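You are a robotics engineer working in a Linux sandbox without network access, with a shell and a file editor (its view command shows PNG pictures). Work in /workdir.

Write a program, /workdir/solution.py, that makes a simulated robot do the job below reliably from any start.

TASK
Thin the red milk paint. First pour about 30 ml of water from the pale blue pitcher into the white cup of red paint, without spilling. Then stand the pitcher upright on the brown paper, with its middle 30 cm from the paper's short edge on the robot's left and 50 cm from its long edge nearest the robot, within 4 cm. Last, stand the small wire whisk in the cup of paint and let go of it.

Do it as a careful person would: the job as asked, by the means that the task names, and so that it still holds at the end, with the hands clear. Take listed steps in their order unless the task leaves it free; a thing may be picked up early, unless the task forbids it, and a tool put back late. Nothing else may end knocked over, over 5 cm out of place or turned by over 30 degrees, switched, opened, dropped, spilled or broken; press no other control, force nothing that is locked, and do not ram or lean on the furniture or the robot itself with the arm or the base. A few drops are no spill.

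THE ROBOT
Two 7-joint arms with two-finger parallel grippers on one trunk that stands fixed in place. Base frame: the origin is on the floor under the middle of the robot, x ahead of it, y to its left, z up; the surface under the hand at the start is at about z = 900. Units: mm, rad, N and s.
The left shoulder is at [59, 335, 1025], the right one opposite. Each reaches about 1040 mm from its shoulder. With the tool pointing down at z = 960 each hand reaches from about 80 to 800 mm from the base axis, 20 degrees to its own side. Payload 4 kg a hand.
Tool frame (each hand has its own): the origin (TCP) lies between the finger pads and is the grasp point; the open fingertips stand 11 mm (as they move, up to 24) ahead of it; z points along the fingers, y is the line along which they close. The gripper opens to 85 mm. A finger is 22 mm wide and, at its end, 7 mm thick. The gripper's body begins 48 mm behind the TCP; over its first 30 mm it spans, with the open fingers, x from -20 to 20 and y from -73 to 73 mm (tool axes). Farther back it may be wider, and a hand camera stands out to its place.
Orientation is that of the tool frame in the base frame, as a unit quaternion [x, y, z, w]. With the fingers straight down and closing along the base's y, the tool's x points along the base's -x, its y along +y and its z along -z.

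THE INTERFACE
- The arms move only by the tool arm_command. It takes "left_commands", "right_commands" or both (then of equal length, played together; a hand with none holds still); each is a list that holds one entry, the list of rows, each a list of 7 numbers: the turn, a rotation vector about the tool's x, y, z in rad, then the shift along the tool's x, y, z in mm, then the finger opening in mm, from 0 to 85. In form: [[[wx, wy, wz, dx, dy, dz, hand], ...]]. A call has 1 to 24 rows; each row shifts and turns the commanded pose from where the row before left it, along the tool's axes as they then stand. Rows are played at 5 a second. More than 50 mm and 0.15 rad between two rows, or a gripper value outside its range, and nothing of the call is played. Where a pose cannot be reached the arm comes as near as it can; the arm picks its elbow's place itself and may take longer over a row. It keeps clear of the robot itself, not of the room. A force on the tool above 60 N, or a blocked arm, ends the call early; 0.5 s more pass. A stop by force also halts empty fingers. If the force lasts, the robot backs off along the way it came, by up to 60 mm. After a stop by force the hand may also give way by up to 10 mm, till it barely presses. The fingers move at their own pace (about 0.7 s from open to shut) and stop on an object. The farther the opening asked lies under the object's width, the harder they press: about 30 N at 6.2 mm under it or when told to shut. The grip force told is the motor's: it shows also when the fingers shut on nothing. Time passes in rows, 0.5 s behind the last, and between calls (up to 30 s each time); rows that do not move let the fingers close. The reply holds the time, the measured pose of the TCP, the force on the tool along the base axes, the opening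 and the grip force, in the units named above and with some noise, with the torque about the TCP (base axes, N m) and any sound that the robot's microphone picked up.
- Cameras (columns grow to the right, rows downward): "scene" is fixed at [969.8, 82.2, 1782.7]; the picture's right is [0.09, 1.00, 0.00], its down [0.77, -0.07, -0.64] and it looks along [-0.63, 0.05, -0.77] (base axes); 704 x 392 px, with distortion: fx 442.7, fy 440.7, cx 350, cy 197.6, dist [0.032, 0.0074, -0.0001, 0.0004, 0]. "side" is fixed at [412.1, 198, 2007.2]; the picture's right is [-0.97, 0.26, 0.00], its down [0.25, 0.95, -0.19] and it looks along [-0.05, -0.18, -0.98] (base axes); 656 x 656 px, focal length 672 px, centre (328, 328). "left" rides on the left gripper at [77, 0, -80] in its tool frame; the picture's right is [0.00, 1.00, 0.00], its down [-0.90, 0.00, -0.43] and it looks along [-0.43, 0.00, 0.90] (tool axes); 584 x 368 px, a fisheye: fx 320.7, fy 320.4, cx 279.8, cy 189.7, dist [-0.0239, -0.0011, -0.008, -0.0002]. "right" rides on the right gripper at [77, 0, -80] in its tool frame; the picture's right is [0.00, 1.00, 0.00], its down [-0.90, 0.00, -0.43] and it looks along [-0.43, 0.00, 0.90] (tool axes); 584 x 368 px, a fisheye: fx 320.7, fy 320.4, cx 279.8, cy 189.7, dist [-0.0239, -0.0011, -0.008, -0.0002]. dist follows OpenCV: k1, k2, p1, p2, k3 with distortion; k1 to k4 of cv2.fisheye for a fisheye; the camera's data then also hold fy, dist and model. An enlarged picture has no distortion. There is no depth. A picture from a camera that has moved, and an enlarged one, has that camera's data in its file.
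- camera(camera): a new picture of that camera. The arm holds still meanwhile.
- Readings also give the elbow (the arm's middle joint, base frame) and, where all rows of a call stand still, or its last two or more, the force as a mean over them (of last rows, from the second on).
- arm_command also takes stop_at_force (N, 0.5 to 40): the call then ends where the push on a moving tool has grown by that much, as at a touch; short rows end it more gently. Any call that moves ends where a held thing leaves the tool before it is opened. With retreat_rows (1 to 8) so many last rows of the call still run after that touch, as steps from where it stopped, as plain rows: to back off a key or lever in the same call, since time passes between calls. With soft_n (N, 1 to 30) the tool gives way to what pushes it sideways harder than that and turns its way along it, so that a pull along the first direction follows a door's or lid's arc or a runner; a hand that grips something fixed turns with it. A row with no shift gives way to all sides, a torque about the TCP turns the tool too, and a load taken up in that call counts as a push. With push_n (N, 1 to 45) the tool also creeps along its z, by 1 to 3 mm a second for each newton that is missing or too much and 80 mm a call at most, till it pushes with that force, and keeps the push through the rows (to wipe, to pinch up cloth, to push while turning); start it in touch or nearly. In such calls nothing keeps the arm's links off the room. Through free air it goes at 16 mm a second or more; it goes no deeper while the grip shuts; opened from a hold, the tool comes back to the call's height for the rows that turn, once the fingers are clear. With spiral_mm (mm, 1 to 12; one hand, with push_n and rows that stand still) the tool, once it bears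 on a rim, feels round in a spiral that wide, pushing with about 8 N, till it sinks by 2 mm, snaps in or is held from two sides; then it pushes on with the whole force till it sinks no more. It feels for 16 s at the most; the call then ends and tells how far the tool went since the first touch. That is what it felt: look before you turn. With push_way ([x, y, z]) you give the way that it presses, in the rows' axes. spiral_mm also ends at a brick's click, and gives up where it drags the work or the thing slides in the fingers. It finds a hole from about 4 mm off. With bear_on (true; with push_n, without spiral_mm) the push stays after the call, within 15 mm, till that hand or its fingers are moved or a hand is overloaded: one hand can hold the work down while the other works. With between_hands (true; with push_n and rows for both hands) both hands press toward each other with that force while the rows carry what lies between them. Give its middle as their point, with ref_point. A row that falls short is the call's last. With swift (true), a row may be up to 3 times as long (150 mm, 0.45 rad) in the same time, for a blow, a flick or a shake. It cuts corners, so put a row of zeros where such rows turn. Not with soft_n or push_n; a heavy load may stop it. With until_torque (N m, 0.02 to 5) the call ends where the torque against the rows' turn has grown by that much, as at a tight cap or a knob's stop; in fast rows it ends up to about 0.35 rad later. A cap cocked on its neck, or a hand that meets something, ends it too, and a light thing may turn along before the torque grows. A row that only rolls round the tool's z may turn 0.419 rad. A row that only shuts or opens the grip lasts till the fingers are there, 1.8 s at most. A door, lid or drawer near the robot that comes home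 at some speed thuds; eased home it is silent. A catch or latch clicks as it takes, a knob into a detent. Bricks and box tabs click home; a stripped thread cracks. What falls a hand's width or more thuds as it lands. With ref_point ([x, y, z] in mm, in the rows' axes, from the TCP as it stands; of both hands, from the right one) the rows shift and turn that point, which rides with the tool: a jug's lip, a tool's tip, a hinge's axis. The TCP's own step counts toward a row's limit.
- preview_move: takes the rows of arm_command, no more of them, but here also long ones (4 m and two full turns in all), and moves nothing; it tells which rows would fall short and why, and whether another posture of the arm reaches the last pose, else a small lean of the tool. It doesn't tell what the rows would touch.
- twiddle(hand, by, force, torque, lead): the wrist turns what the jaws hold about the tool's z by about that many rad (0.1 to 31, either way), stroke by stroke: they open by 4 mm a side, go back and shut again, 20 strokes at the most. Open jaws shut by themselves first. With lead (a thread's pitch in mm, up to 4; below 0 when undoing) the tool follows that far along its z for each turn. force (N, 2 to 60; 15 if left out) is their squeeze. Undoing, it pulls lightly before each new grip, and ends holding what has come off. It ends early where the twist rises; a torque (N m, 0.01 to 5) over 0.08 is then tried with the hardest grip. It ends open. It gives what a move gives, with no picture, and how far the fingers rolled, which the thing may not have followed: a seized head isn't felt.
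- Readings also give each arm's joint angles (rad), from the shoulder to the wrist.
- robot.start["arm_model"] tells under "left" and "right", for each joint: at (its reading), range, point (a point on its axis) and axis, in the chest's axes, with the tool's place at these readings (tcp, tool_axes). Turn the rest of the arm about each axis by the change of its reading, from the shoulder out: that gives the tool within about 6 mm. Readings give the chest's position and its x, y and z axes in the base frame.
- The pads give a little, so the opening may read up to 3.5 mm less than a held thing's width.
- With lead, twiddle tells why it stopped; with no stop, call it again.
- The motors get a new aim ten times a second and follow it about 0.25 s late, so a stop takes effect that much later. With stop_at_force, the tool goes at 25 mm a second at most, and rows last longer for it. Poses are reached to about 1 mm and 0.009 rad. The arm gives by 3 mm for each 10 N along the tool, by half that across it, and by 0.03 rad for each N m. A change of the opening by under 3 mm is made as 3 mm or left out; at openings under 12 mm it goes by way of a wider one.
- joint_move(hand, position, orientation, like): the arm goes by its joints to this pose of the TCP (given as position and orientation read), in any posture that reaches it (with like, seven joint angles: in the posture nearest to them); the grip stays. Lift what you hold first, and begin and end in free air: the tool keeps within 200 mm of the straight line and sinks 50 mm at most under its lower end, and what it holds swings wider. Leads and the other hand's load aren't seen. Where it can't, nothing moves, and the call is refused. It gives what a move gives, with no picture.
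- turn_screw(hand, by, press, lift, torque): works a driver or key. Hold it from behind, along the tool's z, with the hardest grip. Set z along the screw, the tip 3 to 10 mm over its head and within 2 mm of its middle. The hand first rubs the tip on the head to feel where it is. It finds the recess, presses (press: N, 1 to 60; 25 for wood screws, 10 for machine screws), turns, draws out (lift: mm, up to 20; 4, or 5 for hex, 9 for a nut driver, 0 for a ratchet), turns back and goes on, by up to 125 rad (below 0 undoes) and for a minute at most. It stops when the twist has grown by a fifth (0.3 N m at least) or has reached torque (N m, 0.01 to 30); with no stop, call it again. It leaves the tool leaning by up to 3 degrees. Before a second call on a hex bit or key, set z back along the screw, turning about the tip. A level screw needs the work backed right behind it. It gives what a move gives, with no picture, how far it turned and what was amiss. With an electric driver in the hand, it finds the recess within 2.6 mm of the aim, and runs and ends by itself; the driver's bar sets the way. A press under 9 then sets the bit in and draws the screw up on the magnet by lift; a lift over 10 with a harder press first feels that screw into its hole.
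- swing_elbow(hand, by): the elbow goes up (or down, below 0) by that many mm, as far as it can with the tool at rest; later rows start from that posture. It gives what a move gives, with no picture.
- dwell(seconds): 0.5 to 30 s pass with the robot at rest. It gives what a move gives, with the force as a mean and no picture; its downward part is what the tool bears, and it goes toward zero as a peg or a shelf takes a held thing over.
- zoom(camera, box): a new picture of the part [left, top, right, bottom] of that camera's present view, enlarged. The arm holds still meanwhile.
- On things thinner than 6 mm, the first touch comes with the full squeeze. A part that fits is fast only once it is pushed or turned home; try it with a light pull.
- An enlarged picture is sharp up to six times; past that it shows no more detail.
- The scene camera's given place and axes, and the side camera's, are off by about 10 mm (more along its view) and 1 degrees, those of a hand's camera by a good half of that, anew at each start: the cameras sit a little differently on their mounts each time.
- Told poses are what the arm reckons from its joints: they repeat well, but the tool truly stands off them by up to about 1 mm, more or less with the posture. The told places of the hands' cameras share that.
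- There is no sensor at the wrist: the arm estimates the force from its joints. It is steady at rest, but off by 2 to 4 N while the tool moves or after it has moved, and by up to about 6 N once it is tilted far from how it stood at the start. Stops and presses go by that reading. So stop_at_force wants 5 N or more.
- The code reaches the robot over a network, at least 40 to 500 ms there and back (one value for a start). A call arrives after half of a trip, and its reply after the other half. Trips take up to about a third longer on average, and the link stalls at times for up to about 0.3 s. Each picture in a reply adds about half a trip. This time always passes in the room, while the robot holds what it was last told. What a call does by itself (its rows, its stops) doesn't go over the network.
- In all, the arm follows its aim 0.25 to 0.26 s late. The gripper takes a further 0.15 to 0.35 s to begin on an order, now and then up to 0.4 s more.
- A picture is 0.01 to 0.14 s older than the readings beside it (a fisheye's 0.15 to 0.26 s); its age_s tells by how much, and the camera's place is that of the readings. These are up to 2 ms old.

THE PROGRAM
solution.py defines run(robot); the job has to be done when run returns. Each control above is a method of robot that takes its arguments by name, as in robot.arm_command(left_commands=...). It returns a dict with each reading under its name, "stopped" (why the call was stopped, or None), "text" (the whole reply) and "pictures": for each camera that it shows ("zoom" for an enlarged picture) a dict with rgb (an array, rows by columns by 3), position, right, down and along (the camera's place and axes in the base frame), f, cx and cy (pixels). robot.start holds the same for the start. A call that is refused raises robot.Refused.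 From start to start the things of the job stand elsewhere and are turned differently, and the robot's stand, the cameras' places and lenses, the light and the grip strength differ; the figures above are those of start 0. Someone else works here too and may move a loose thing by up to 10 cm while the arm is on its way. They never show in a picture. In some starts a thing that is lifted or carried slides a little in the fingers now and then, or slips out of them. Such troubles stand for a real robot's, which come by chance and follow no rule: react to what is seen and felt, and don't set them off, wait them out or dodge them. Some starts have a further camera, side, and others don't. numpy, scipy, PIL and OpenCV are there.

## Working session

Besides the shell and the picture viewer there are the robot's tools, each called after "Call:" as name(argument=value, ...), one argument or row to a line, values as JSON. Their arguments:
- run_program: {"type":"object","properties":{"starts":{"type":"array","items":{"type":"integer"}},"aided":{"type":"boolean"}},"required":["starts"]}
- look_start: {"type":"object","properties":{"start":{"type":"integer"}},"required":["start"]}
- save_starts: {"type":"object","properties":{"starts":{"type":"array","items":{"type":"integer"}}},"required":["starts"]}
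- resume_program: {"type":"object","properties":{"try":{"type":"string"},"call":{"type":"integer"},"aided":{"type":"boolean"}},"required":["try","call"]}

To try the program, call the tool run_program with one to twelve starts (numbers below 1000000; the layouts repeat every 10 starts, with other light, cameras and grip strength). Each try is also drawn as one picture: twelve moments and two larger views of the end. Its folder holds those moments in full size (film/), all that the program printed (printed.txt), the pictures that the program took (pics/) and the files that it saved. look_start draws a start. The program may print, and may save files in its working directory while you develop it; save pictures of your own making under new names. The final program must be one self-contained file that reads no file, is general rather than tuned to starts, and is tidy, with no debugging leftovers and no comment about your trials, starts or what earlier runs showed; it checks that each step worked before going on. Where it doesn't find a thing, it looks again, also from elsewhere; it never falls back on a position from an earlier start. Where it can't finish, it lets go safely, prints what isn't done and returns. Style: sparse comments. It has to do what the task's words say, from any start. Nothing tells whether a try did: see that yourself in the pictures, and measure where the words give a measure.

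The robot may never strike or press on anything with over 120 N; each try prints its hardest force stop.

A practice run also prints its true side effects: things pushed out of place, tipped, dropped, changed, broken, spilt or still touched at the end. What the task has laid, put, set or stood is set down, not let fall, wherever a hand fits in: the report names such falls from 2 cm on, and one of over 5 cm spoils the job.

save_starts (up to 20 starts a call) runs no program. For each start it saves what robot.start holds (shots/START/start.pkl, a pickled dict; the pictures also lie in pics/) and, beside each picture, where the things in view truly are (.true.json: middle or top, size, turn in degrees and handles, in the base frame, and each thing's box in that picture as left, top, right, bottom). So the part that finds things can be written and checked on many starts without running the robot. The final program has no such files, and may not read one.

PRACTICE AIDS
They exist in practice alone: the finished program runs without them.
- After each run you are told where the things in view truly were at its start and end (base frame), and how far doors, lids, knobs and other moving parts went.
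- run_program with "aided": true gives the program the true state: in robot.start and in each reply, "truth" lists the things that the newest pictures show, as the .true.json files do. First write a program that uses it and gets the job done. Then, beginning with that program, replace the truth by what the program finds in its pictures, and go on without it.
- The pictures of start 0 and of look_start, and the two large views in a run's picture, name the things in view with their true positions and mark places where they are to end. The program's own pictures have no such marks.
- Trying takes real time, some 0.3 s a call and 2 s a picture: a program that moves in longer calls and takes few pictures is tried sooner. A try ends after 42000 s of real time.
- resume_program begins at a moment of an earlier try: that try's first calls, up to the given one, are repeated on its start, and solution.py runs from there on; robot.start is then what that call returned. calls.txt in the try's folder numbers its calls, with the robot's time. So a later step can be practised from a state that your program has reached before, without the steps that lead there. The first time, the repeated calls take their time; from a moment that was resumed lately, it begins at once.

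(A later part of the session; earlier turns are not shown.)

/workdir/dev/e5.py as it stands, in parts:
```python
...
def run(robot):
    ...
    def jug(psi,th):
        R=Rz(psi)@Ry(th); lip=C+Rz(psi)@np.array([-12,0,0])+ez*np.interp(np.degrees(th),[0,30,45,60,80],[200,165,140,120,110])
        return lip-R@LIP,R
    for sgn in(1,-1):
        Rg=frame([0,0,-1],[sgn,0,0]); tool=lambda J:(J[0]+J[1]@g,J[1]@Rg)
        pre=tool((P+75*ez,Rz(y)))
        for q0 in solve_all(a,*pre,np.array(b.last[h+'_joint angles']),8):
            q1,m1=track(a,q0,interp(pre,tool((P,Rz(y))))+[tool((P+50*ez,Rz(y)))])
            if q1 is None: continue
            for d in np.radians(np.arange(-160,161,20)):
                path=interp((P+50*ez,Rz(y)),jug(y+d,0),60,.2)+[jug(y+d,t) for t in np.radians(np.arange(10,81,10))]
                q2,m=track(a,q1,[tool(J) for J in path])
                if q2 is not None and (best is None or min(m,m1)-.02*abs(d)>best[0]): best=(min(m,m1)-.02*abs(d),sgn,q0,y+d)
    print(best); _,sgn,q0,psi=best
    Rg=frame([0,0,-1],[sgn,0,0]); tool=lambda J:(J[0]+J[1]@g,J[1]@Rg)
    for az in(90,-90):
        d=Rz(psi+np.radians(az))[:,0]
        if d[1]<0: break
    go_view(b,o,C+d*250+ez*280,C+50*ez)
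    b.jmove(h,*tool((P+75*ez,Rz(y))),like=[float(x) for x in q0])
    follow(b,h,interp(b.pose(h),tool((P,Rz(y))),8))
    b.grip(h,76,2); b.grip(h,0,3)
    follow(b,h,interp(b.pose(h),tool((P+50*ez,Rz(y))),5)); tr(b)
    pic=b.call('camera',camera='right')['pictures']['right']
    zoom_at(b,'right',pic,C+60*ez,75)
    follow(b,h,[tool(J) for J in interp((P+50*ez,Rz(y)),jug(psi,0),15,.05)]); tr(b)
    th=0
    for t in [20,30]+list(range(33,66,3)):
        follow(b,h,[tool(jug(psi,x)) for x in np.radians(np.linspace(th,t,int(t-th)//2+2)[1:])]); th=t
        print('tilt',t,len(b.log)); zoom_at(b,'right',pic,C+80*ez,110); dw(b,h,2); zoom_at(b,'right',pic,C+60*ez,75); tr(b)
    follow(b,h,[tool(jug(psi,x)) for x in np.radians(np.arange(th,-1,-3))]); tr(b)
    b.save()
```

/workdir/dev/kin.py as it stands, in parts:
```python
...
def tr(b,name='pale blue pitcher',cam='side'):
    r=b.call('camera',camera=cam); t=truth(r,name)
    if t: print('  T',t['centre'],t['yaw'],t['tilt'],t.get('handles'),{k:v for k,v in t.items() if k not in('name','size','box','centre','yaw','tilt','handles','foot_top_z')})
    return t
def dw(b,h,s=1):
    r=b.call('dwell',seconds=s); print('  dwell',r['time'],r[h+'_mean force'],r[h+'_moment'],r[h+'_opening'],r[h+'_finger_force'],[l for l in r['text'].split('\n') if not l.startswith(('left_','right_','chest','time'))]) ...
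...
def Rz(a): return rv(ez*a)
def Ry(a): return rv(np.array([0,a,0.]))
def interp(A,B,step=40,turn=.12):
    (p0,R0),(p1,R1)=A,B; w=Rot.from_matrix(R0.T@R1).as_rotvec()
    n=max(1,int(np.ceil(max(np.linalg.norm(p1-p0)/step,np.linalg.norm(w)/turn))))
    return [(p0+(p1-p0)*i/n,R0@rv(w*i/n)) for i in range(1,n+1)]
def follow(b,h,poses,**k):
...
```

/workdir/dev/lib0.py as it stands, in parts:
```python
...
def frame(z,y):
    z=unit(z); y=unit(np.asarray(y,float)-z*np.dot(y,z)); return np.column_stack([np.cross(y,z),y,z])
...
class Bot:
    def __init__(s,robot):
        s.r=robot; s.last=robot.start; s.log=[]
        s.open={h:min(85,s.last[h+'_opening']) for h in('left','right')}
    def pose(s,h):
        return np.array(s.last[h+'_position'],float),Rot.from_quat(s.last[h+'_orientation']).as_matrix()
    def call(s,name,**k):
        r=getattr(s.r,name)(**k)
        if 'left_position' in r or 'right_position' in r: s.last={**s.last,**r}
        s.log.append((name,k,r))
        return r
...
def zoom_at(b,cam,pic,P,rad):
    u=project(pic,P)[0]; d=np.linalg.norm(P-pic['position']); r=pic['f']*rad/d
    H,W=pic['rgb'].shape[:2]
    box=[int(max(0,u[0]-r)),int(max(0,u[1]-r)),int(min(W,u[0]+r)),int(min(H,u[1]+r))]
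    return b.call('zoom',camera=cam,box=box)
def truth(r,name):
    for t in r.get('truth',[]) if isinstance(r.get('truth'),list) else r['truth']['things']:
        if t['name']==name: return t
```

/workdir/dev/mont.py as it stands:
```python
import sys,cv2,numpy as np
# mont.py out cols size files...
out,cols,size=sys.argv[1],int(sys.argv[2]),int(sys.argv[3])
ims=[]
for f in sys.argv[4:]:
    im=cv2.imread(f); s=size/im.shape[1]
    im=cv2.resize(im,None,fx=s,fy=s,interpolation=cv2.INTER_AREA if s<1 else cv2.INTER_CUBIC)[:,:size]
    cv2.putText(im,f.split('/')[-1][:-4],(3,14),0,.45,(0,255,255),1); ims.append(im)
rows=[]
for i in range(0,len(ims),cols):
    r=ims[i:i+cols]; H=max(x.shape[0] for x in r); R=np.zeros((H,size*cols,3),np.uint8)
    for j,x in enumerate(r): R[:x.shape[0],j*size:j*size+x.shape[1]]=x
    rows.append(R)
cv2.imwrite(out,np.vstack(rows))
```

Call:
run_program(
  starts=[5],
  aided=true,
)

```text
start 5: the program ran to its end; ended at 138 s after 81 calls; force stops 0; side effects: paint cup was pushed out of place; pitcher is still touched; picture: runs/007_start5/film.png
truly, at the start (base frame, mm): pale blue pitcher middle [552.0, 197.0, 978.0], turned 75.0 degrees; paint cup middle [357.0, -229.0, 938.0], turned -89.0 degrees; papered table top top [540.0, -350.0, 900.0], turned -90.0 degrees; mini whisk middle [316.0, -49.0, 912.0], turned -6.0 degrees; white mixing cup middle [280.0, 545.0, 938.0], turned -90.0 degrees; bottle cap middle [326.0, 273.0, 1030.0], turned -28.0 degrees; kitchen scale tare button middle [238.0, 679.0, 919.0], slid to -0.0 (shut 0.0, open 2.0); powder spoon middle [475.0, 650.0, 909.0], turned -87.0 degrees; kitchen scale middle [320.0, 740.0, 909.0], turned -86.0 degrees; kraft paper sheet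 middle [534.0, -366.0, 900.0], its own corners [[172.0, 361.0, 900.0], [165.0, -1089.0, 900.0], [887.0, -1094.0, 900.0], [888.0, 385.0, 900.0]], 100% lying open; yellow mixing cup middle [580.0, 550.0, 938.0], turned -90.0 degrees; bonding agent bottle middle [326.0, 273.0, 967.0], turned -28.0 degrees; half-painted board middle [504.0, -475.0, 910.0], turned -21.0 degrees; two-inch paint brush middle [405.0, 7.0, 907.0], turned 4.0 degrees; powder tub middle [590.0, 760.0, 943.0], turned -55.0 degrees; mixer switch middle [424.0, 872.0, 933.0], slid to 0.0 (shut 0.0, open 12.0)
truly, at the end (base frame, mm): pale blue pitcher middle [440.0, -171.0, 1032.0], turned -144.0 degrees; paint cup middle [324.0, -263.0, 938.0], turned -171.0 degrees; papered table top top [540.0, -350.0, 900.0], turned -90.0 degrees; mini whisk middle [317.0, -49.0, 912.0], turned -6.0 degrees; two-inch paint brush middle [406.0, 7.0, 907.0], turned 4.0 degrees; kraft paper sheet middle [534.0, -366.0, 900.0], its own corners [[172.0, 361.0, 900.0], [165.0, -1089.0, 900.0], [887.0, -1094.0, 900.0], [888.0, 385.0, 900.0]], 100% lying open; half-painted board middle [504.0, -474.0, 910.0], turned -21.0 degrees; used measuring scoop middle [357.0, 181.0, 918.0], turned -90.0 degrees; bottle cap middle [326.0, 273.0, 1030.0], turned -28.0 degrees; wax lump middle [339.0, -747.0, 906.0], turned -90.0 degrees
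truly, parts that move: kitchen scale tare button slides from 0 (shut) to 2 (open) mm: -0 at the start, -0 to -0 on the way, -0 at the end; mixer switch slides from 0 (shut) to 12 (open) mm: 0 at the start, 0 to 0 on the way, 0 at the end
, 1000.0]] {}
(np.float64(0.06904607573373663), 1, array([ 0.13242812,  0.53121658, -0.45917867,  1.05262934,  0.22542059,
        1.60318449,  2.87511516]), np.float64(3.7524578917878086))
view [ 500. -434. 1180.] [-0.07  0.3   0.63  1.45 -0.62  1.83  0.36] [-0.079, 0.297, 0.616, 1.457, -0.616, 1.824, 0.361] None 8.9
grip 76.3 0.0 F [0.6, 0.4, 1.1] M [-0.05, 0.12, 0.09]
grip 64.8 37.0 F [0.6, -2.5, 0.5] M [-0.19, 0.3, 0.08]
  T [553.0, 200.0, 1027.0] 76.0 0 [[533.0, 119.0, 1049.0]] {}
  T [439.0, -171.0, 1032.0] -144.0 1 [[506.0, -123.0, 1053.0]] {}
tilt 20 15
  dwell 57.4 [2.26, -2.19, -10.75] [0.58, -0.05, -0.03] 64.8 37.2 []
  T [454.0, -160.0, 1042.0] -144.0 19 [[511.0, -118.0, 1090.0]] {}
tilt 30 20
  dwell 64.0 [2.97, -2.07, -9.5] [0.37, 0.23, 0.12] 64.8 37.2 []
  T [458.0, -157.0, 1048.0] -144.0 30 [[507.0, -122.0, 1109.0]] {}
tilt 33 25
  dwell 69.8 [3.32, -2.61, -9.39] [0.45, 0.34, 0.25] 64.8 37.5 []
  T [458.0, -156.0, 1050.0] -144.0 32 [[505.0, -122.0, 1113.0]] {}
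tilt 36 30
  dwell 76.0 [2.54, -2.39, -9.45] [0.33, 0.26, 0.15] 64.8 37.0 []
  T [459.0, -157.0, 1050.0] -144.0 35 [[504.0, -124.0, 1116.0]] {}
tilt 39 35
  dwell 81.8 [3.72, -2.58, -8.45] [0.32, 0.55, 0.35] 64.8 36.6 []
  T [459.0, -156.0, 1051.0] -144.0 39 [[500.0, -126.0, 1120.0]] {}
tilt 42 40
  dwell 87.8 [3.06, -2.16, -8.42] [0.32, 0.48, 0.3] 64.8 37.6 []
  T [459.0, -156.0, 1052.0] -144.0 41 [[497.0, -129.0, 1123.0]] {}
tilt 45 45
  dwell 93.8 [3.58, -2.97, -8.68] [0.38, 0.49, 0.35] 64.8 37.1 []
  T [459.0, -157.0, 1053.0] -144.0 44 [[494.0, -131.0, 1127.0]] {}
tilt 48 50
  dwell 99.7 [3.77, -3.25, -8.24] [0.4, 0.69, 0.41] 64.8 37.4 []
  T [458.0, -157.0, 1055.0] -144.0 47 [[490.0, -133.0, 1131.0]] {}
tilt 51 55
  dwell 105.8 [4.19, -4.32, -7.93] [0.41, 0.78, 0.66] 64.8 37.0 []
  T [457.0, -157.0, 1056.0] -144.0 51 [[486.0, -136.0, 1134.0]] {}
tilt 54 60
  dwell 111.8 [5.09, -3.84, -9.05] [0.28, 0.82, 0.52] 64.8 37.3 []
  T [456.0, -158.0, 1059.0] -143.0 53 [[481.0, -139.0, 1138.0]] {}
tilt 57 65
  dwell 117.7 [5.41, -3.72, -8.39] [0.13, 0.91, 0.64] 64.8 37.7 []
  T [454.0, -160.0, 1060.0] -144.0 56 [[476.0, -143.0, 1141.0]] {}
tilt 60 70
  dwell 124.4 [4.57, -4.58, -9.28] [0.24, 0.79, 0.85] 64.8 37.2 []
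  T [454.0, -161.0, 1061.0] -144.0 59 [[472.0, -147.0, 1143.0]] {}
tilt 63 75
  dwell 130.5 [4.32, -3.8, -10.49] [0.34, 0.45, 0.73] 64.8 37.0 []
  T [451.0, -162.0, 1066.0] -144.0 62 [[466.0, -150.0, 1149.0]] {}
  T [440.0, -171.0, 1032.0] -144.0 1 [[507.0, -122.0, 1053.0]] {}
```

```bash
cd /workdir; P=runs/007_start5/pics; ls $P/*zoom.png | wc -l; python3 dev/mont.py dev/m.png 5 300 $(ls $P/*zoom.png | awk 'NR==1||NR%2==0')
```

```text
27
```

View /workdir/dev/m.png

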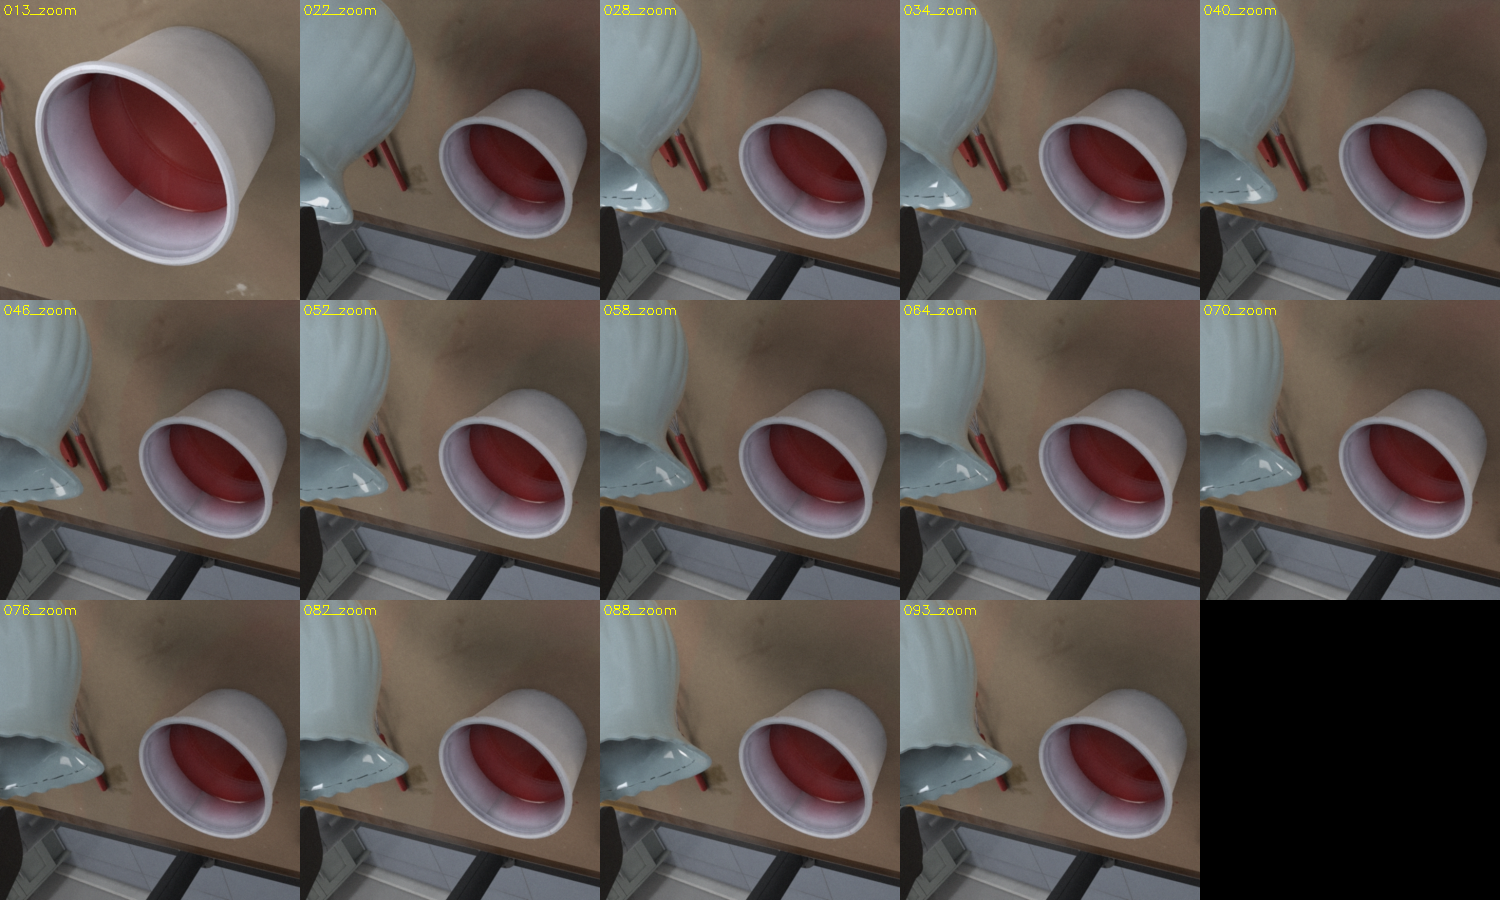

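```bash
cd /workdir; python3 - <<'E'
s=open('dev/e5.py').read()
s=s.replace("lip=C+Rz(psi)@np.array([-12,0,0])+ez*np.interp(np.degrees(th),[0,30,45,60,80],[200,165,140,120,110])",
"lip=C+Rz(psi)[:,0]*np.interp(np.degrees(th),[0,30,50,60],[-100,-55,-20,-12])+ez*np.interp(np.degrees(th),[0,30,45,60,70],[200,170,145,115,105])")
s=s.replace("np.arange(10,81,10)","np.arange(10,101,10)")
s=s.replace("for t in [20,30]+list(range(33,66,3)):","for t in [30,60]+list(range(62,84,2)):")
s=s.replace("dw(b,h,2); zoom_at(b,'right',pic,C+60*ez,75); tr(b)","dw(b,h,2); zoom_at(b,'right',pic,C+60*ez,75); b.call('dwell',seconds=3); zoom_at(b,'right',pic,C+60*ez,75); tr(b)")
s=s.replace("print(best);","")
open('dev/e5.py','w').write(s)
E
cat > dev/quiet.py <<'E'

import sys as _sys
_run=run
def run(robot):
    out=_sys.stdout; _sys.stdout=open('out.txt','w',buffering=1)
    try: _run(robot)
    finally: _sys.stdout=out
E
cat dev/lib0.py dev/kin.py dev/e5.py dev/quiet.py > solution.py
```

```text
(no output)
```

Call:
run_program(
  starts=[5],
  aided=true,
)

```text
start 5: the program crashed; ended at 0 s after 0 calls; force stops 0; side effects: none; picture: runs/008_start5/film.png
truly, at the start (base frame, mm): pale blue pitcher middle [552.0, 197.0, 978.0], turned 75.0 degrees; paint cup middle [357.0, -229.0, 938.0], turned -89.0 degrees; papered table top top [540.0, -350.0, 900.0], turned -90.0 degrees; mini whisk middle [316.0, -49.0, 912.0], turned -6.0 degrees; white mixing cup middle [280.0, 545.0, 938.0], turned -90.0 degrees; bottle cap middle [326.0, 273.0, 1030.0], turned -28.0 degrees; kitchen scale tare button middle [238.0, 679.0, 919.0], slid to -0.0 (shut 0.0, open 2.0); powder spoon middle [475.0, 650.0, 909.0], turned -87.0 degrees; kitchen scale middle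 [320.0, 740.0, 909.0], turned -86.0 degrees; kraft paper sheet middle [534.0, -366.0, 900.0], its own corners [[172.0, 361.0, 900.0], [165.0, -1089.0, 900.0], [887.0, -1094.0, 900.0], [888.0, 385.0, 900.0]], 100% lying open; yellow mixing cup middle [580.0, 550.0, 938.0], turned -90.0 degrees; bonding agent bottle middle [326.0, 273.0, 967.0], turned -28.0 degrees; half-painted board middle [504.0, -475.0, 910.0], turned -21.0 degrees; two-inch paint brush middle [405.0, 7.0, 907.0], turned 4.0 degrees; powder tub middle [590.0, 760.0, 943.0], turned -55.0 degrees; mixer switch middle [424.0, 872.0, 933.0], slid to 0.0 (shut 0.0, open 12.0)
truly, at the end (base frame, mm): pale blue pitcher middle [552.0, 197.0, 978.0], turned 75.0 degrees; paint cup middle [357.0, -229.0, 938.0], turned -89.0 degrees; papered table top top [540.0, -350.0, 900.0], turned -90.0 degrees; mini whisk middle [316.0, -49.0, 912.0], turned -6.0 degrees; white mixing cup middle [280.0, 545.0, 938.0], turned -90.0 degrees; bottle cap middle [326.0, 273.0, 1030.0], turned -28.0 degrees; kitchen scale tare button middle [238.0, 679.0, 919.0], slid to -0.0 (shut 0.0, open 2.0); powder spoon middle [475.0, 650.0, 909.0], turned -87.0 degrees; kitchen scale middle [320.0, 740.0, 909.0], turned -86.0 degrees; kraft paper sheet middle [534.0, -366.0, 900.0], its own corners [[172.0, 361.0, 900.0], [165.0, -1089.0, 900.0], [887.0, -1094.0, 900.0], [888.0, 385.0, 900.0]], 100% lying open; yellow mixing cup middle [580.0, 550.0, 938.0], turned -90.0 degrees; bonding agent bottle middle [326.0, 273.0, 967.0], turned -28.0 degrees; half-painted board middle [504.0, -475.0, 910.0], turned -21.0 degrees; two-inch paint brush middle [405.0, 7.0, 907.0], turned 4.0 degrees; powder tub middle [590.0, 760.0, 943.0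], turned -55.0 degrees; mixer switch middle [424.0, 872.0, 933.0], slid to 0.0 (shut 0.0, open 12.0)
truly, parts that move: kitchen scale tare button slides from 0 (shut) to 2 (open) mm: -0 at the start, -0 to -0 on the way, -0 at the end; mixer switch slides from 0 (shut) to 12 (open) mm: 0 at the start, 0 to 0 on the way, 0 at the end
Traceback (most recent call last):
  File "solution.py", line 184
    _,sgn,q0,psi=best
                     ^
IndentationError: unindent does not match any outer indentation level
```

```bash
cd /workdir; grep -v dwell runs/008_start5/out.txt | cut -c1-150 | tail -32; P=runs/008_start5/pics; python3 dev/mont.py dev/m.png 6 250 $(ls $P/*zoom.png | tail -30)
```

```text
grep: runs/008_start5/out.txt: No such file or directory
ls: cannot access 'runs/008_start5/pics/*zoom.png': No such file or directory
Traceback (most recent call last):
  File "/workdir/dev/mont.py", line 14, in <module>
    cv2.imwrite(out,np.vstack(rows))
                    ~~~~~~~~~^^^^^^
ValueError: need at least one array to concatenate
```

View /workdir/dev/m.png

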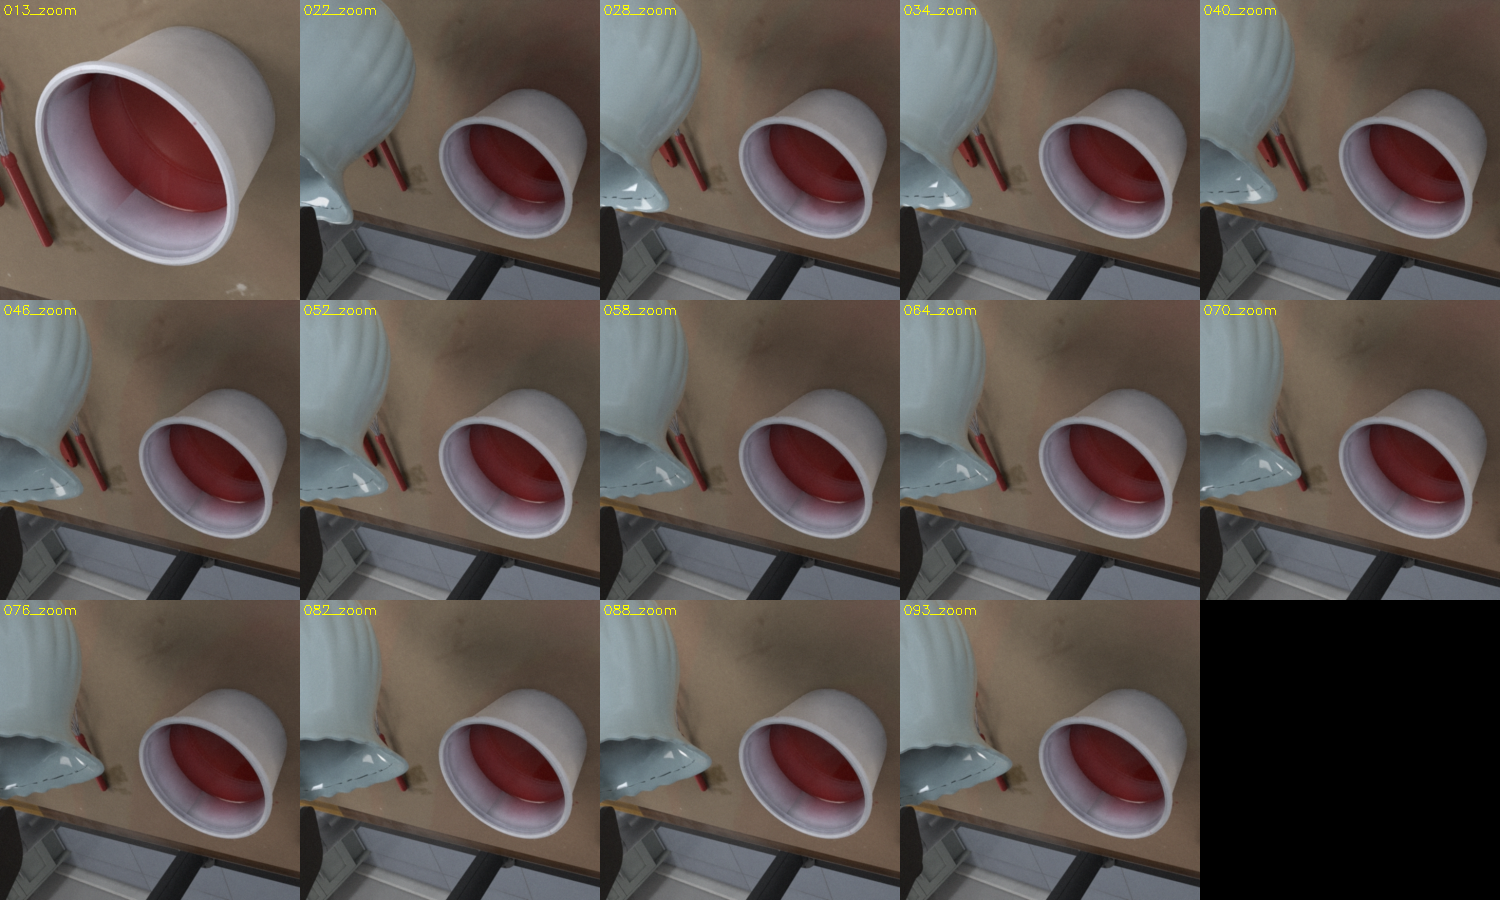

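```bash
cd /workdir; sed -i 's/^     _,sgn/    _,sgn/' dev/e5.py; cat > dev/mk.sh <<'E'
#!/bin/sh
cd /workdir; cat "$@" dev/quiet.py > solution.py; python3 -m py_compile solution.py && echo ok
E
chmod +x dev/mk.sh; dev/mk.sh dev/lib0.py dev/kin.py dev/e5.py
```

```text
ok
```

Call:
run_program(
  starts=[5],
  aided=true,
)

```text
start 5: the program crashed; ended at 1 s after 1 calls; force stops 0; side effects: none; picture: runs/009_start5/film.png
truly, at the start (base frame, mm): pale blue pitcher middle [552.0, 197.0, 978.0], turned 75.0 degrees; paint cup middle [357.0, -229.0, 938.0], turned -89.0 degrees; papered table top top [540.0, -350.0, 900.0], turned -90.0 degrees; mini whisk middle [316.0, -49.0, 912.0], turned -6.0 degrees; white mixing cup middle [280.0, 545.0, 938.0], turned -90.0 degrees; bottle cap middle [326.0, 273.0, 1030.0], turned -28.0 degrees; kitchen scale tare button middle [238.0, 679.0, 919.0], slid to -0.0 (shut 0.0, open 2.0); powder spoon middle [475.0, 650.0, 909.0], turned -87.0 degrees; kitchen scale middle [320.0, 740.0, 909.0], turned -86.0 degrees; kraft paper sheet middle [534.0, -366.0, 900.0], its own corners [[172.0, 361.0, 900.0], [165.0, -1089.0, 900.0], [887.0, -1094.0, 900.0], [888.0, 385.0, 900.0]], 100% lying open; yellow mixing cup middle [580.0, 550.0, 938.0], turned -90.0 degrees; bonding agent bottle middle [326.0, 273.0, 967.0], turned -28.0 degrees; half-painted board middle [504.0, -475.0, 910.0], turned -21.0 degrees; two-inch paint brush middle [405.0, 7.0, 907.0], turned 4.0 degrees; powder tub middle [590.0, 760.0, 943.0], turned -55.0 degrees; mixer switch middle [424.0, 872.0, 933.0], slid to 0.0 (shut 0.0, open 12.0)
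truly, at the end (base frame, mm): pale blue pitcher middle [552.0, 197.0, 978.0], turned 75.0 degrees; paint cup middle [357.0, -229.0, 938.0], turned -89.0 degrees; papered table top top [540.0, -350.0, 900.0], turned -90.0 degrees; mini whisk middle [316.0, -49.0, 912.0], turned -6.0 degrees; white mixing cup middle [280.0, 545.0, 938.0], turned -90.0 degrees; bottle cap middle [326.0, 273.0, 1030.0], turned -28.0 degrees; kitchen scale tare button middle [238.0, 679.0, 919.0], slid to -0.0 (shut 0.0, open 2.0); powder spoon middle [475.0, 650.0, 909.0], turned -87.0 degrees; kitchen scale middle [320.0, 740.0, 909.0], turned -86.0 degrees; kraft paper sheet middle [534.0, -366.0, 900.0], its own corners [[172.0, 361.0, 900.0], [165.0, -1089.0, 900.0], [887.0, -1094.0, 900.0], [888.0, 385.0, 900.0]], 100% lying open; yellow mixing cup middle [580.0, 550.0, 938.0], turned -90.0 degrees; bonding agent bottle middle [326.0, 273.0, 967.0], turned -28.0 degrees; half-painted board middle [504.0, -475.0, 910.0], turned -21.0 degrees; two-inch paint brush middle [405.0, 7.0, 907.0], turned 4.0 degrees; powder tub middle [590.0, 760.0, 943.0], turned -55.0 degrees; mixer switch middle [424.0, 872.0, 933.0], slid to 0.0 (shut 0.0, open 12.0)
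truly, parts that move: kitchen scale tare button slides from 0 (shut) to 2 (open) mm: -0 at the start, -0 to -0 on the way, -0 at the end; mixer switch slides from 0 (shut) to 12 (open) mm: 0 at the start, 0 to 0 on the way, 0 at the end
Traceback (most recent call last):
  File "solution.py", line 208, in run
    try: _run(robot)
         ~~~~^^^^^^^
  File "solution.py", line 184, in run
    _,sgn,q0,psi=best
    ^^^^^^^^^^^^
TypeError: cannot unpack non-iterable NoneType object
```

```bash
cd /workdir; cat > dev/t3.py <<'E'
exec(open('dev/lib0.py').read()); exec(open('dev/kin.py').read())
import glob
src=open('dev/e5.py').read(); src=src[:src.index('    _,sgn,q0')]+'    return best\n'; exec(src)
class Mock:
    def __init__(s,n):
        s.start=pickle.load(open(f'shots/{n}/start.pkl','rb')); T={}
        for f in glob.glob(f'shots/{n}/pics/*.true.json'):
            for t in json.load(open(f))['things']: T[t['name']]=t
        s.start['truth']=list(T.values())
    def camera(s,**k): return {'truth':s.start['truth']}
for n in range(10):
    t=time.time(); r=run(Mock(n)); print(n,r and (round(r[0],2),r[1],np.round(np.degrees(r[3]))),round(time.time()-t,1))
E
python3 dev/t3.py | grep -v '  T'
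```

```text
0 (np.float64(0.04), 1, np.float64(19.0)) 1.0
1 (np.float64(0.04), 1, np.float64(229.0)) 1.6
2 None 1.0
3 None 0.2
4 None 1.4
5 None 1.5
6 (np.float64(0.31), -1, np.float64(19.0)) 1.8
7 None 0.2
8 (np.float64(0.22), 1, np.float64(-150.0)) 1.7
9 None 1.3
```

Call:
run_program(
  starts=[8],
  aided=true,
)

```text
start 8: the program crashed; ended at 152 s after 98 calls; force stops 0; side effects: pitcher tipped; spilled 28 ml or g; spilled 74 ml, which were soaked up; paint cup was pushed out of place; pitcher is still touched; something was spilt; picture: runs/010_start8/film.png
truly, at the start (base frame, mm): pale blue pitcher middle [647.0, 269.0, 978.0], turned -70.0 degrees; paint cup middle [291.0, -153.0, 938.0], turned 99.0 degrees; papered table top top [540.0, -300.0, 900.0], turned -90.0 degrees; mini whisk middle [316.0, 1.0, 912.0], turned -6.0 degrees; white mixing cup middle [280.0, 595.0, 938.0], turned -90.0 degrees; bottle cap middle [326.0, 323.0, 1030.0], turned -28.0 degrees; kitchen scale tare button middle [238.0, 729.0, 919.0], slid to -0.0 (shut 0.0, open 2.0); two-inch paint brush middle [405.0, 57.0, 907.0], turned 4.0 degrees; powder spoon middle [475.0, 700.0, 909.0], turned -87.0 degrees; bonding agent bottle middle [326.0, 323.0, 967.0], turned -28.0 degrees; kitchen scale middle [320.0, 790.0, 909.0], turned -86.0 degrees; yellow mixing cup middle [580.0, 600.0, 938.0], turned -90.0 degrees; kraft paper sheet middle [534.0, -316.0, 900.0], its own corners [[172.0, 411.0, 900.0], [165.0, -1039.0, 900.0], [887.0, -1044.0, 900.0], [888.0, 435.0, 900.0]], 100% lying open
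truly, at the end (base frame, mm): pale blue pitcher middle [375.0, -105.0, 1061.0], turned -149.0 degrees; paint cup middle [345.0, -283.0, 947.0], turned 83.0 degrees; papered table top top [540.0, -300.0, 900.0], turned -90.0 degrees; mini whisk middle [316.0, 1.0, 912.0], turned -6.0 degrees; two-inch paint brush middle [405.0, 57.0, 907.0], turned 4.0 degrees; kraft paper sheet middle [534.0, -316.0, 900.0], its own corners [[172.0, 411.0, 900.0], [165.0, -1039.0, 900.0], [887.0, -1044.0, 900.0], [888.0, 435.0, 900.0]], 100% lying open; half-painted board middle [503.0, -427.0, 910.0], turned -19.0 degrees; used measuring scoop middle [356.0, 231.0, 918.0], turned -90.0 degrees; bottle cap middle [326.0, 323.0, 1030.0], turned -28.0 degrees
truly, parts that move: kitchen scale tare button slides from 0 (shut) to 2 (open) mm: -0 at the start, -0 to -0 on the way, -0 at the end
Traceback (most recent call last):
  File "solution.py", line 208, in run
    try: _run(robot)
         ~~~~^^^^^^^
  File "solution.py", line 199, in run
    follow(b,h,[tool(jug(psi,x)) for x in np.radians(np.linspace(th,t,int(t-th)//2+2)[1:])]); th=t
    ~~~~~~^^^^^^^^^^^^^^^^^^^^^^^^^^^^^^^^^^^^^^^^^^^^^^^^^^^^^^^^^^^^^^^^^^^^^^^^^^^^^^^^^^
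  File "solution.py", line 153, in follow
    r=b.call('arm_command',**{h+'_commands':[rows]},**k)
  File "solution.py", line 16, in call
    r=getattr(s.r,name)(**k)
Refused: row 1 steps farther than a row can; nothing moved
```

```bash
cd /workdir; grep -v "dwell\|grip" runs/010_start8/out.txt | cut -c1-190; P=runs/010_start8/pics; python3 dev/mont.py dev/m.png 6 250 $(ls $P/*zoom.png | awk 'NR%3==2')
```

```text
  T [647.0, 269.0, 978.0] -70.0 0 [[619.0, 347.0, 1000.0]] {}
view [ 416. -370. 1180.] [ 0.1   0.12  0.28  1.52 -0.33  1.75 -0.88] [0.14, 0.122, 0.337, 1.52, -0.333, 1.756, -0.864] None 12.6
  T [648.0, 266.0, 1028.0] -70.0 0 [[620.0, 344.0, 1050.0]] {}
  T [455.0, -59.0, 1031.0] -149.0 0 [[526.0, -17.0, 1053.0]] {}
tilt 30 14
  T [435.0, -70.0, 1054.0] -150.0 30 [[487.0, -39.0, 1114.0]] {}
tilt 60 21
  T [383.0, -99.0, 1053.0] -150.0 46 [[419.0, -78.0, 1128.0]] {}
tilt 62 28
  T [382.0, -100.0, 1054.0] -150.0 48 [[416.0, -80.0, 1130.0]] {}
tilt 64 35
  T [381.0, -101.0, 1056.0] -149.0 50 [[412.0, -83.0, 1133.0]] {}
tilt 66 42
  T [380.0, -102.0, 1057.0] -149.0 52 [[409.0, -84.0, 1136.0]] {}
tilt 68 49
  T [378.0, -102.0, 1058.0] -150.0 54 [[404.0, -87.0, 1138.0]] {}
tilt 70 56
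  T [377.0, -103.0, 1060.0] -149.0 56 [[401.0, -89.0, 1141.0]] {}
tilt 72 63
  T [375.0, -105.0, 1061.0] -149.0 57 [[398.0, -91.0, 1143.0]] {}
   ! ['left hand out of reach, approached as far as the arm can: row 1 (row 1: the arm would meet the other arm; short by 4.0 mm and 0.035 rad)']
tilt 74 70
  T [375.0, -105.0, 1061.0] -149.0 57 [[398.0, -91.0, 1143.0]] {}
   ! ["left hand out of reach, approached as far as the arm can: row 1 (row 1: the arm would meet the robot's body; short by 9.0 mm and 0.07 rad)"]
tilt 76 77
  T [375.0, -105.0, 1061.0] -149.0 57 [[398.0, -91.0, 1143.0]] {}
   ! ["left hand out of reach, approached as far as the arm can: row 1 (row 1: the arm would meet the robot's body; short by 14.0 mm and 0.105 rad)"]
tilt 78 84
  T [375.0, -105.0, 1061.0] -149.0 57 [[398.0, -91.0, 1143.0]] {}
   ! ["left hand out of reach, approached as far as the arm can: row 1 (row 1: the arm would meet the robot's body; short by 20.0 mm and 0.14 rad)"]
tilt 80 91
  T [375.0, -105.0, 1061.0] -149.0 57 [[398.0, -91.0, 1143.0]] {}
```

View /workdir/dev/m.png

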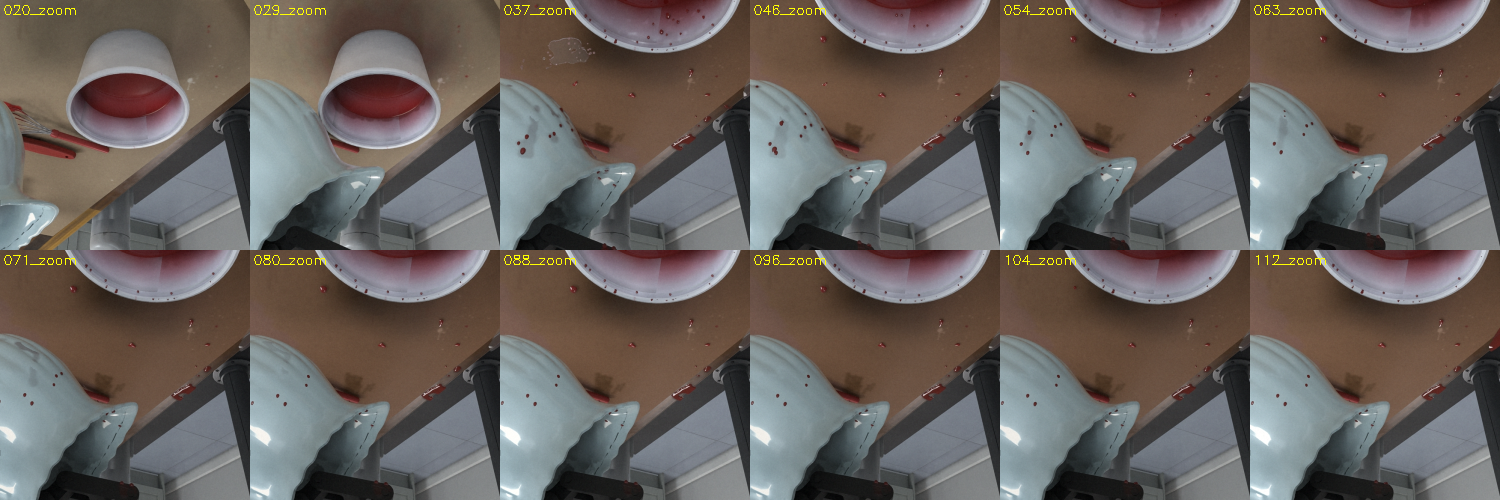

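```bash
cd /workdir; sed -n 12,24p runs/010_start8/calls.txt | tr '\n' ';'; echo; python3 - <<'E'
import pickle
log=pickle.load(open('runs/010_start8/log.pkl','rb')) if __import__('os').path.exists('runs/010_start8/log.pkl') else None
print(log is None)
E
head -14 runs/010_start8/out.txt | cut -c1-150; ls runs/010_start8/film; python3 dev/mont.py dev/m.png 2 700 $(ls runs/010_start8/film/* | sed -n 4,7p)
```

```text
12 37.5 s arm_command;13 37.8 s camera;14 41.8 s arm_command;15 42.1 s zoom;16 44.9 s dwell;17 45.1 s zoom;18 49.0 s dwell;19 49.3 s zoom;20 49.6 s camera;21 54.7 s arm_command;22 54.9 s zoom;23 57.7 s dwell;24 58.0 s zoom;
True
  T [647.0, 269.0, 978.0] -70.0 0 [[619.0, 347.0, 1000.0]] {}
view [ 416. -370. 1180.] [ 0.1   0.12  0.28  1.52 -0.33  1.75 -0.88] [0.14, 0.122, 0.337, 1.52, -0.333, 1.756, -0.864] None 12.6
grip 76.4 0.1 F [-0.4, -0.7, 3.9] M [0.26, 0.0, 0.11]
grip 64.7 34.5 F [-0.4, 0.7, 4.0] M [0.39, -0.12, 0.15]
  T [648.0, 266.0, 1028.0] -70.0 0 [[620.0, 344.0, 1050.0]] {}
  T [455.0, -59.0, 1031.0] -149.0 0 [[526.0, -17.0, 1053.0]] {}
tilt 30 14
  dwell 44.9 [2.98, -0.53, -9.76] [0.26, 0.17, 0.11] 64.7 34.5 []
  T [435.0, -70.0, 1054.0] -150.0 30 [[487.0, -39.0, 1114.0]] {}
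tilt 60 21
  dwell 57.7 [1.81, 0.95, -10.36] [0.24, -0.15, 0.0] 58.9 34.0 []
  T [383.0, -99.0, 1053.0] -150.0 46 [[419.0, -78.0, 1128.0]] {}
tilt 62 28
  dwell 66.7 [3.06, 1.77, -10.78] [0.04, 0.04, -0.02] 58.9 34.6 []
00_0s.png
01_20s.png
02_36s.png
03_49s.png
04_62s.png
05_73s.png
06_85s.png
07_98s.png
08_109s.png
09_125s.png
10_142s.png
11_152s.png
```

View /workdir/dev/m.png

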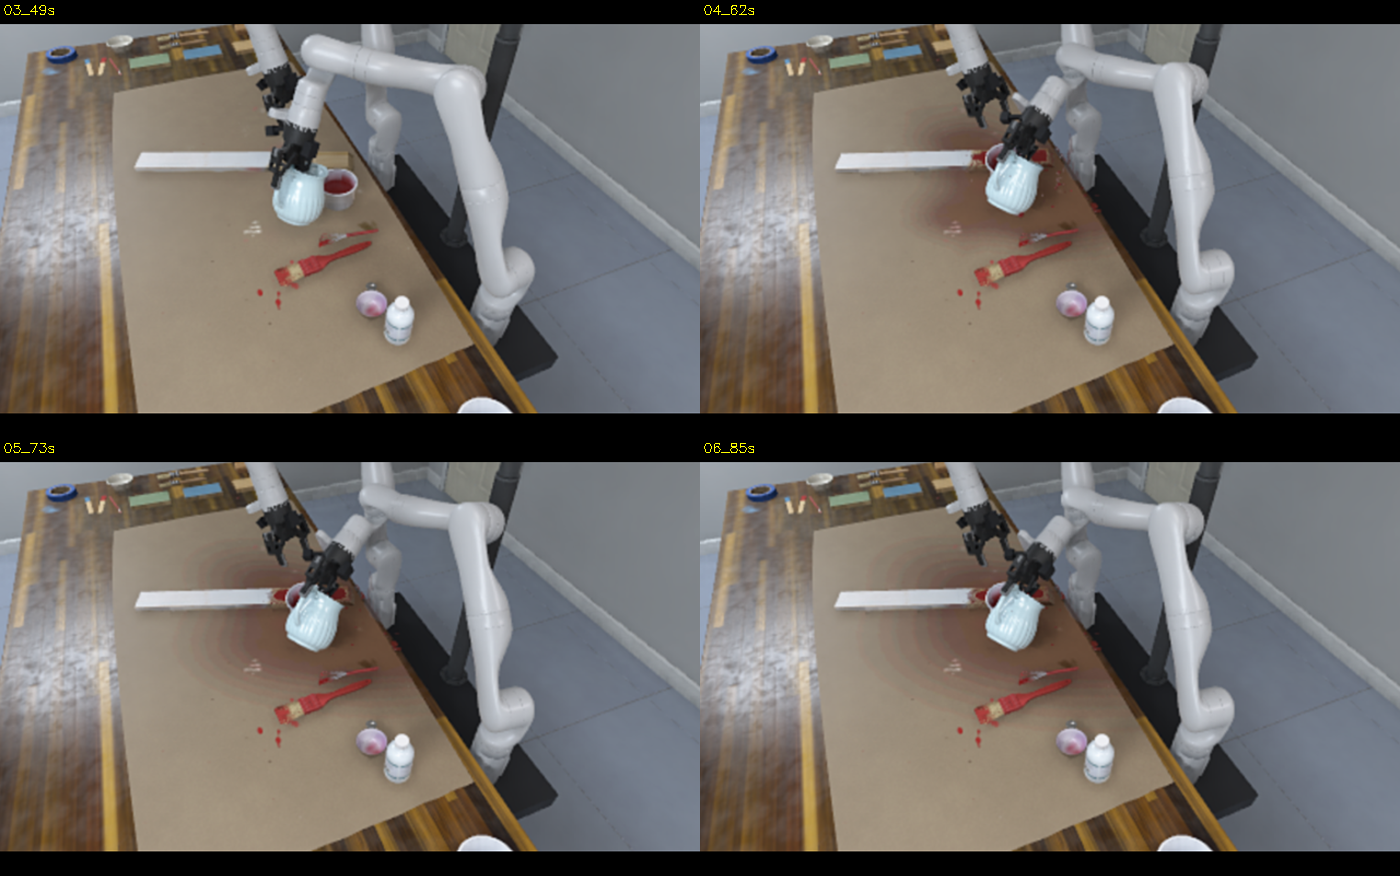

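```bash
cd /workdir; cat > dev/e6.py <<'E'
LIP=np.array([91,0,148.])
def run(robot):
    b=Bot(robot); h='left'; b.open[h]=0
    C=np.array([291,-153,900.]); psi=np.radians(-150); g=np.array([-55,0,116.]); Rg=frame([0,0,-1],[1,0,0]); tool=lambda J:(J[0]+J[1]@g,J[1]@Rg)
    def jug(psi,th):
        R=Rz(psi)@Ry(th); lip=C+Rz(psi)[:,0]*np.interp(np.degrees(th),[0,30,50,60],[-100,-55,-20,-12])+ez*np.interp(np.degrees(th),[0,30,45,60,70],[200,170,145,115,105])
        return lip-R@LIP,R
    for t in range(32,62,4):
        r=follow(b,h,[tool(jug(psi,x)) for x in np.radians([t-2,t])])
        print(t,r['time'],r['left_opening'],r['left_contact_force'],r['left_joint angles'],np.round(b.pose(h)[0]-tool(jug(psi,np.radians(t)))[0]))
        r=b.call('camera',camera='right')
        for n in('pale blue pitcher','paint cup'):
            x=truth(r,n); print('   ',x['centre'],x['tilt'],end='')
        print()
E
sed -i 's/s.r=robot; s.last=robot.start; s.log=\[\]/s.r=robot; s.last=robot.start; s.log=[]\n        if "left_opening" not in s.last: s.last={**s.last,**robot.dwell(seconds=.5)}/' dev/lib0.py
dev/mk.sh dev/lib0.py dev/kin.py dev/e6.py
```

```text
ok
```

Call:
resume_program(
  try="010_start8",
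  call=20,
  aided=true,
)

```text
start 8: the program ran to its end; ended at 63 s after 16 calls; force stops 0; side effects: pitcher tipped; pitcher is still touched; picture: runs/011_start8/film.png
truly, at the start (base frame, mm): pale blue pitcher middle [647.0, 269.0, 978.0], turned -70.0 degrees; paint cup middle [291.0, -153.0, 938.0], turned 99.0 degrees; papered table top top [540.0, -300.0, 900.0], turned -90.0 degrees; mini whisk middle [316.0, 1.0, 912.0], turned -6.0 degrees; white mixing cup middle [280.0, 595.0, 938.0], turned -90.0 degrees; bottle cap middle [326.0, 323.0, 1030.0], turned -28.0 degrees; kitchen scale tare button middle [238.0, 729.0, 919.0], slid to -0.0 (shut 0.0, open 2.0); two-inch paint brush middle [405.0, 57.0, 907.0], turned 4.0 degrees; powder spoon middle [475.0, 700.0, 909.0], turned -87.0 degrees; bonding agent bottle middle [326.0, 323.0, 967.0], turned -28.0 degrees; kitchen scale middle [320.0, 790.0, 909.0], turned -86.0 degrees; yellow mixing cup middle [580.0, 600.0, 938.0], turned -90.0 degrees; kraft paper sheet middle [534.0, -316.0, 900.0], its own corners [[172.0, 411.0, 900.0], [165.0, -1039.0, 900.0], [887.0, -1044.0, 900.0], [888.0, 435.0, 900.0]], 100% lying open
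truly, at the end (base frame, mm): pale blue pitcher middle [384.0, -99.0, 1053.0], turned -150.0 degrees; paint cup middle [291.0, -153.0, 938.0], turned 99.0 degrees; papered table top top [540.0, -300.0, 900.0], turned -90.0 degrees; mini whisk middle [316.0, 1.0, 912.0], turned -6.0 degrees; two-inch paint brush middle [405.0, 57.0, 907.0], turned 4.0 degrees; kraft paper sheet middle [534.0, -316.0, 900.0], its own corners [[172.0, 411.0, 900.0], [165.0, -1039.0, 900.0], [887.0, -1044.0, 900.0], [888.0, 435.0, 900.0]], 100% lying open; half-painted board middle [504.0, -425.0, 910.0], turned -21.0 degrees; used measuring scoop middle [356.0, 231.0, 918.0], turned -90.0 degrees; bottle cap middle [326.0, 323.0, 1030.0], turned -28.0 degrees
truly, parts that move: kitchen scale tare button slides from 0 (shut) to 2 (open) mm: -0 at the start, -0 to -0 on the way, -0 at the end
```

```bash
cd /workdir; cat $(ls -d runs/* | tail -1)/out.txt | cut -c1-200
```

```text
32 50.9 64.7 [0.8, 0.4, -10.0] [1.365, 0.581, 0.604, 1.047, 0.229, 1.491, 0.182] [1. 1. 0.]
    [432.0, -72.0, 1055.0] 31    [291.0, -153.0, 938.0] 0
36 52.5 64.7 [5.0, 0.5, -9.5] [1.436, 0.586, 0.623, 1.077, 0.291, 1.475, 0.12] [-0. -1. -1.]
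    [427.0, -76.0, 1055.0] 36    [291.0, -153.0, 938.0] 0
40 53.9 64.7 [2.5, -0.3, -10.2] [1.497, 0.604, 0.642, 1.089, 0.351, 1.485, 0.077] [-0.  0.  1.]
    [420.0, -78.0, 1057.0] 40    [291.0, -153.0, 938.0] 0
44 55.4 64.7 [2.5, 0.7, -10.4] [1.559, 0.625, 0.663, 1.107, 0.405, 1.484, 0.012] [ 1. -0. -1.]
    [415.0, -82.0, 1058.0] 44    [291.0, -153.0, 938.0] 0
48 56.9 64.7 [0.4, 0.2, -9.9] [1.613, 0.646, 0.675, 1.117, 0.45, 1.497, -0.026] [-1. -0. -0.]
    [406.0, -86.0, 1058.0] 47    [291.0, -153.0, 938.0] 0
52 59.2 59.3 [0.7, 0.0, -8.4] [1.662, 0.675, 0.695, 1.127, 0.499, 1.506, -0.079] [-0.  0.  0.]
    [393.0, -94.0, 1056.0] 37    [291.0, -153.0, 938.0] 0
56 60.7 59.3 [2.6, 1.3, -9.1] [1.702, 0.703, 0.707, 1.136, 0.536, 1.515, -0.115] [-0. -0. -0.]
    [389.0, -97.0, 1055.0] 40    [291.0, -153.0, 938.0] 0
60 62.6 59.3 [3.2, 1.5, -8.7] [1.702, 0.723, 0.621, 1.145, 0.644, 1.555, -0.195] [ 0.  0. -0.]
    [384.0, -99.0, 1053.0] 45    [291.0, -153.0, 938.0] 0
```

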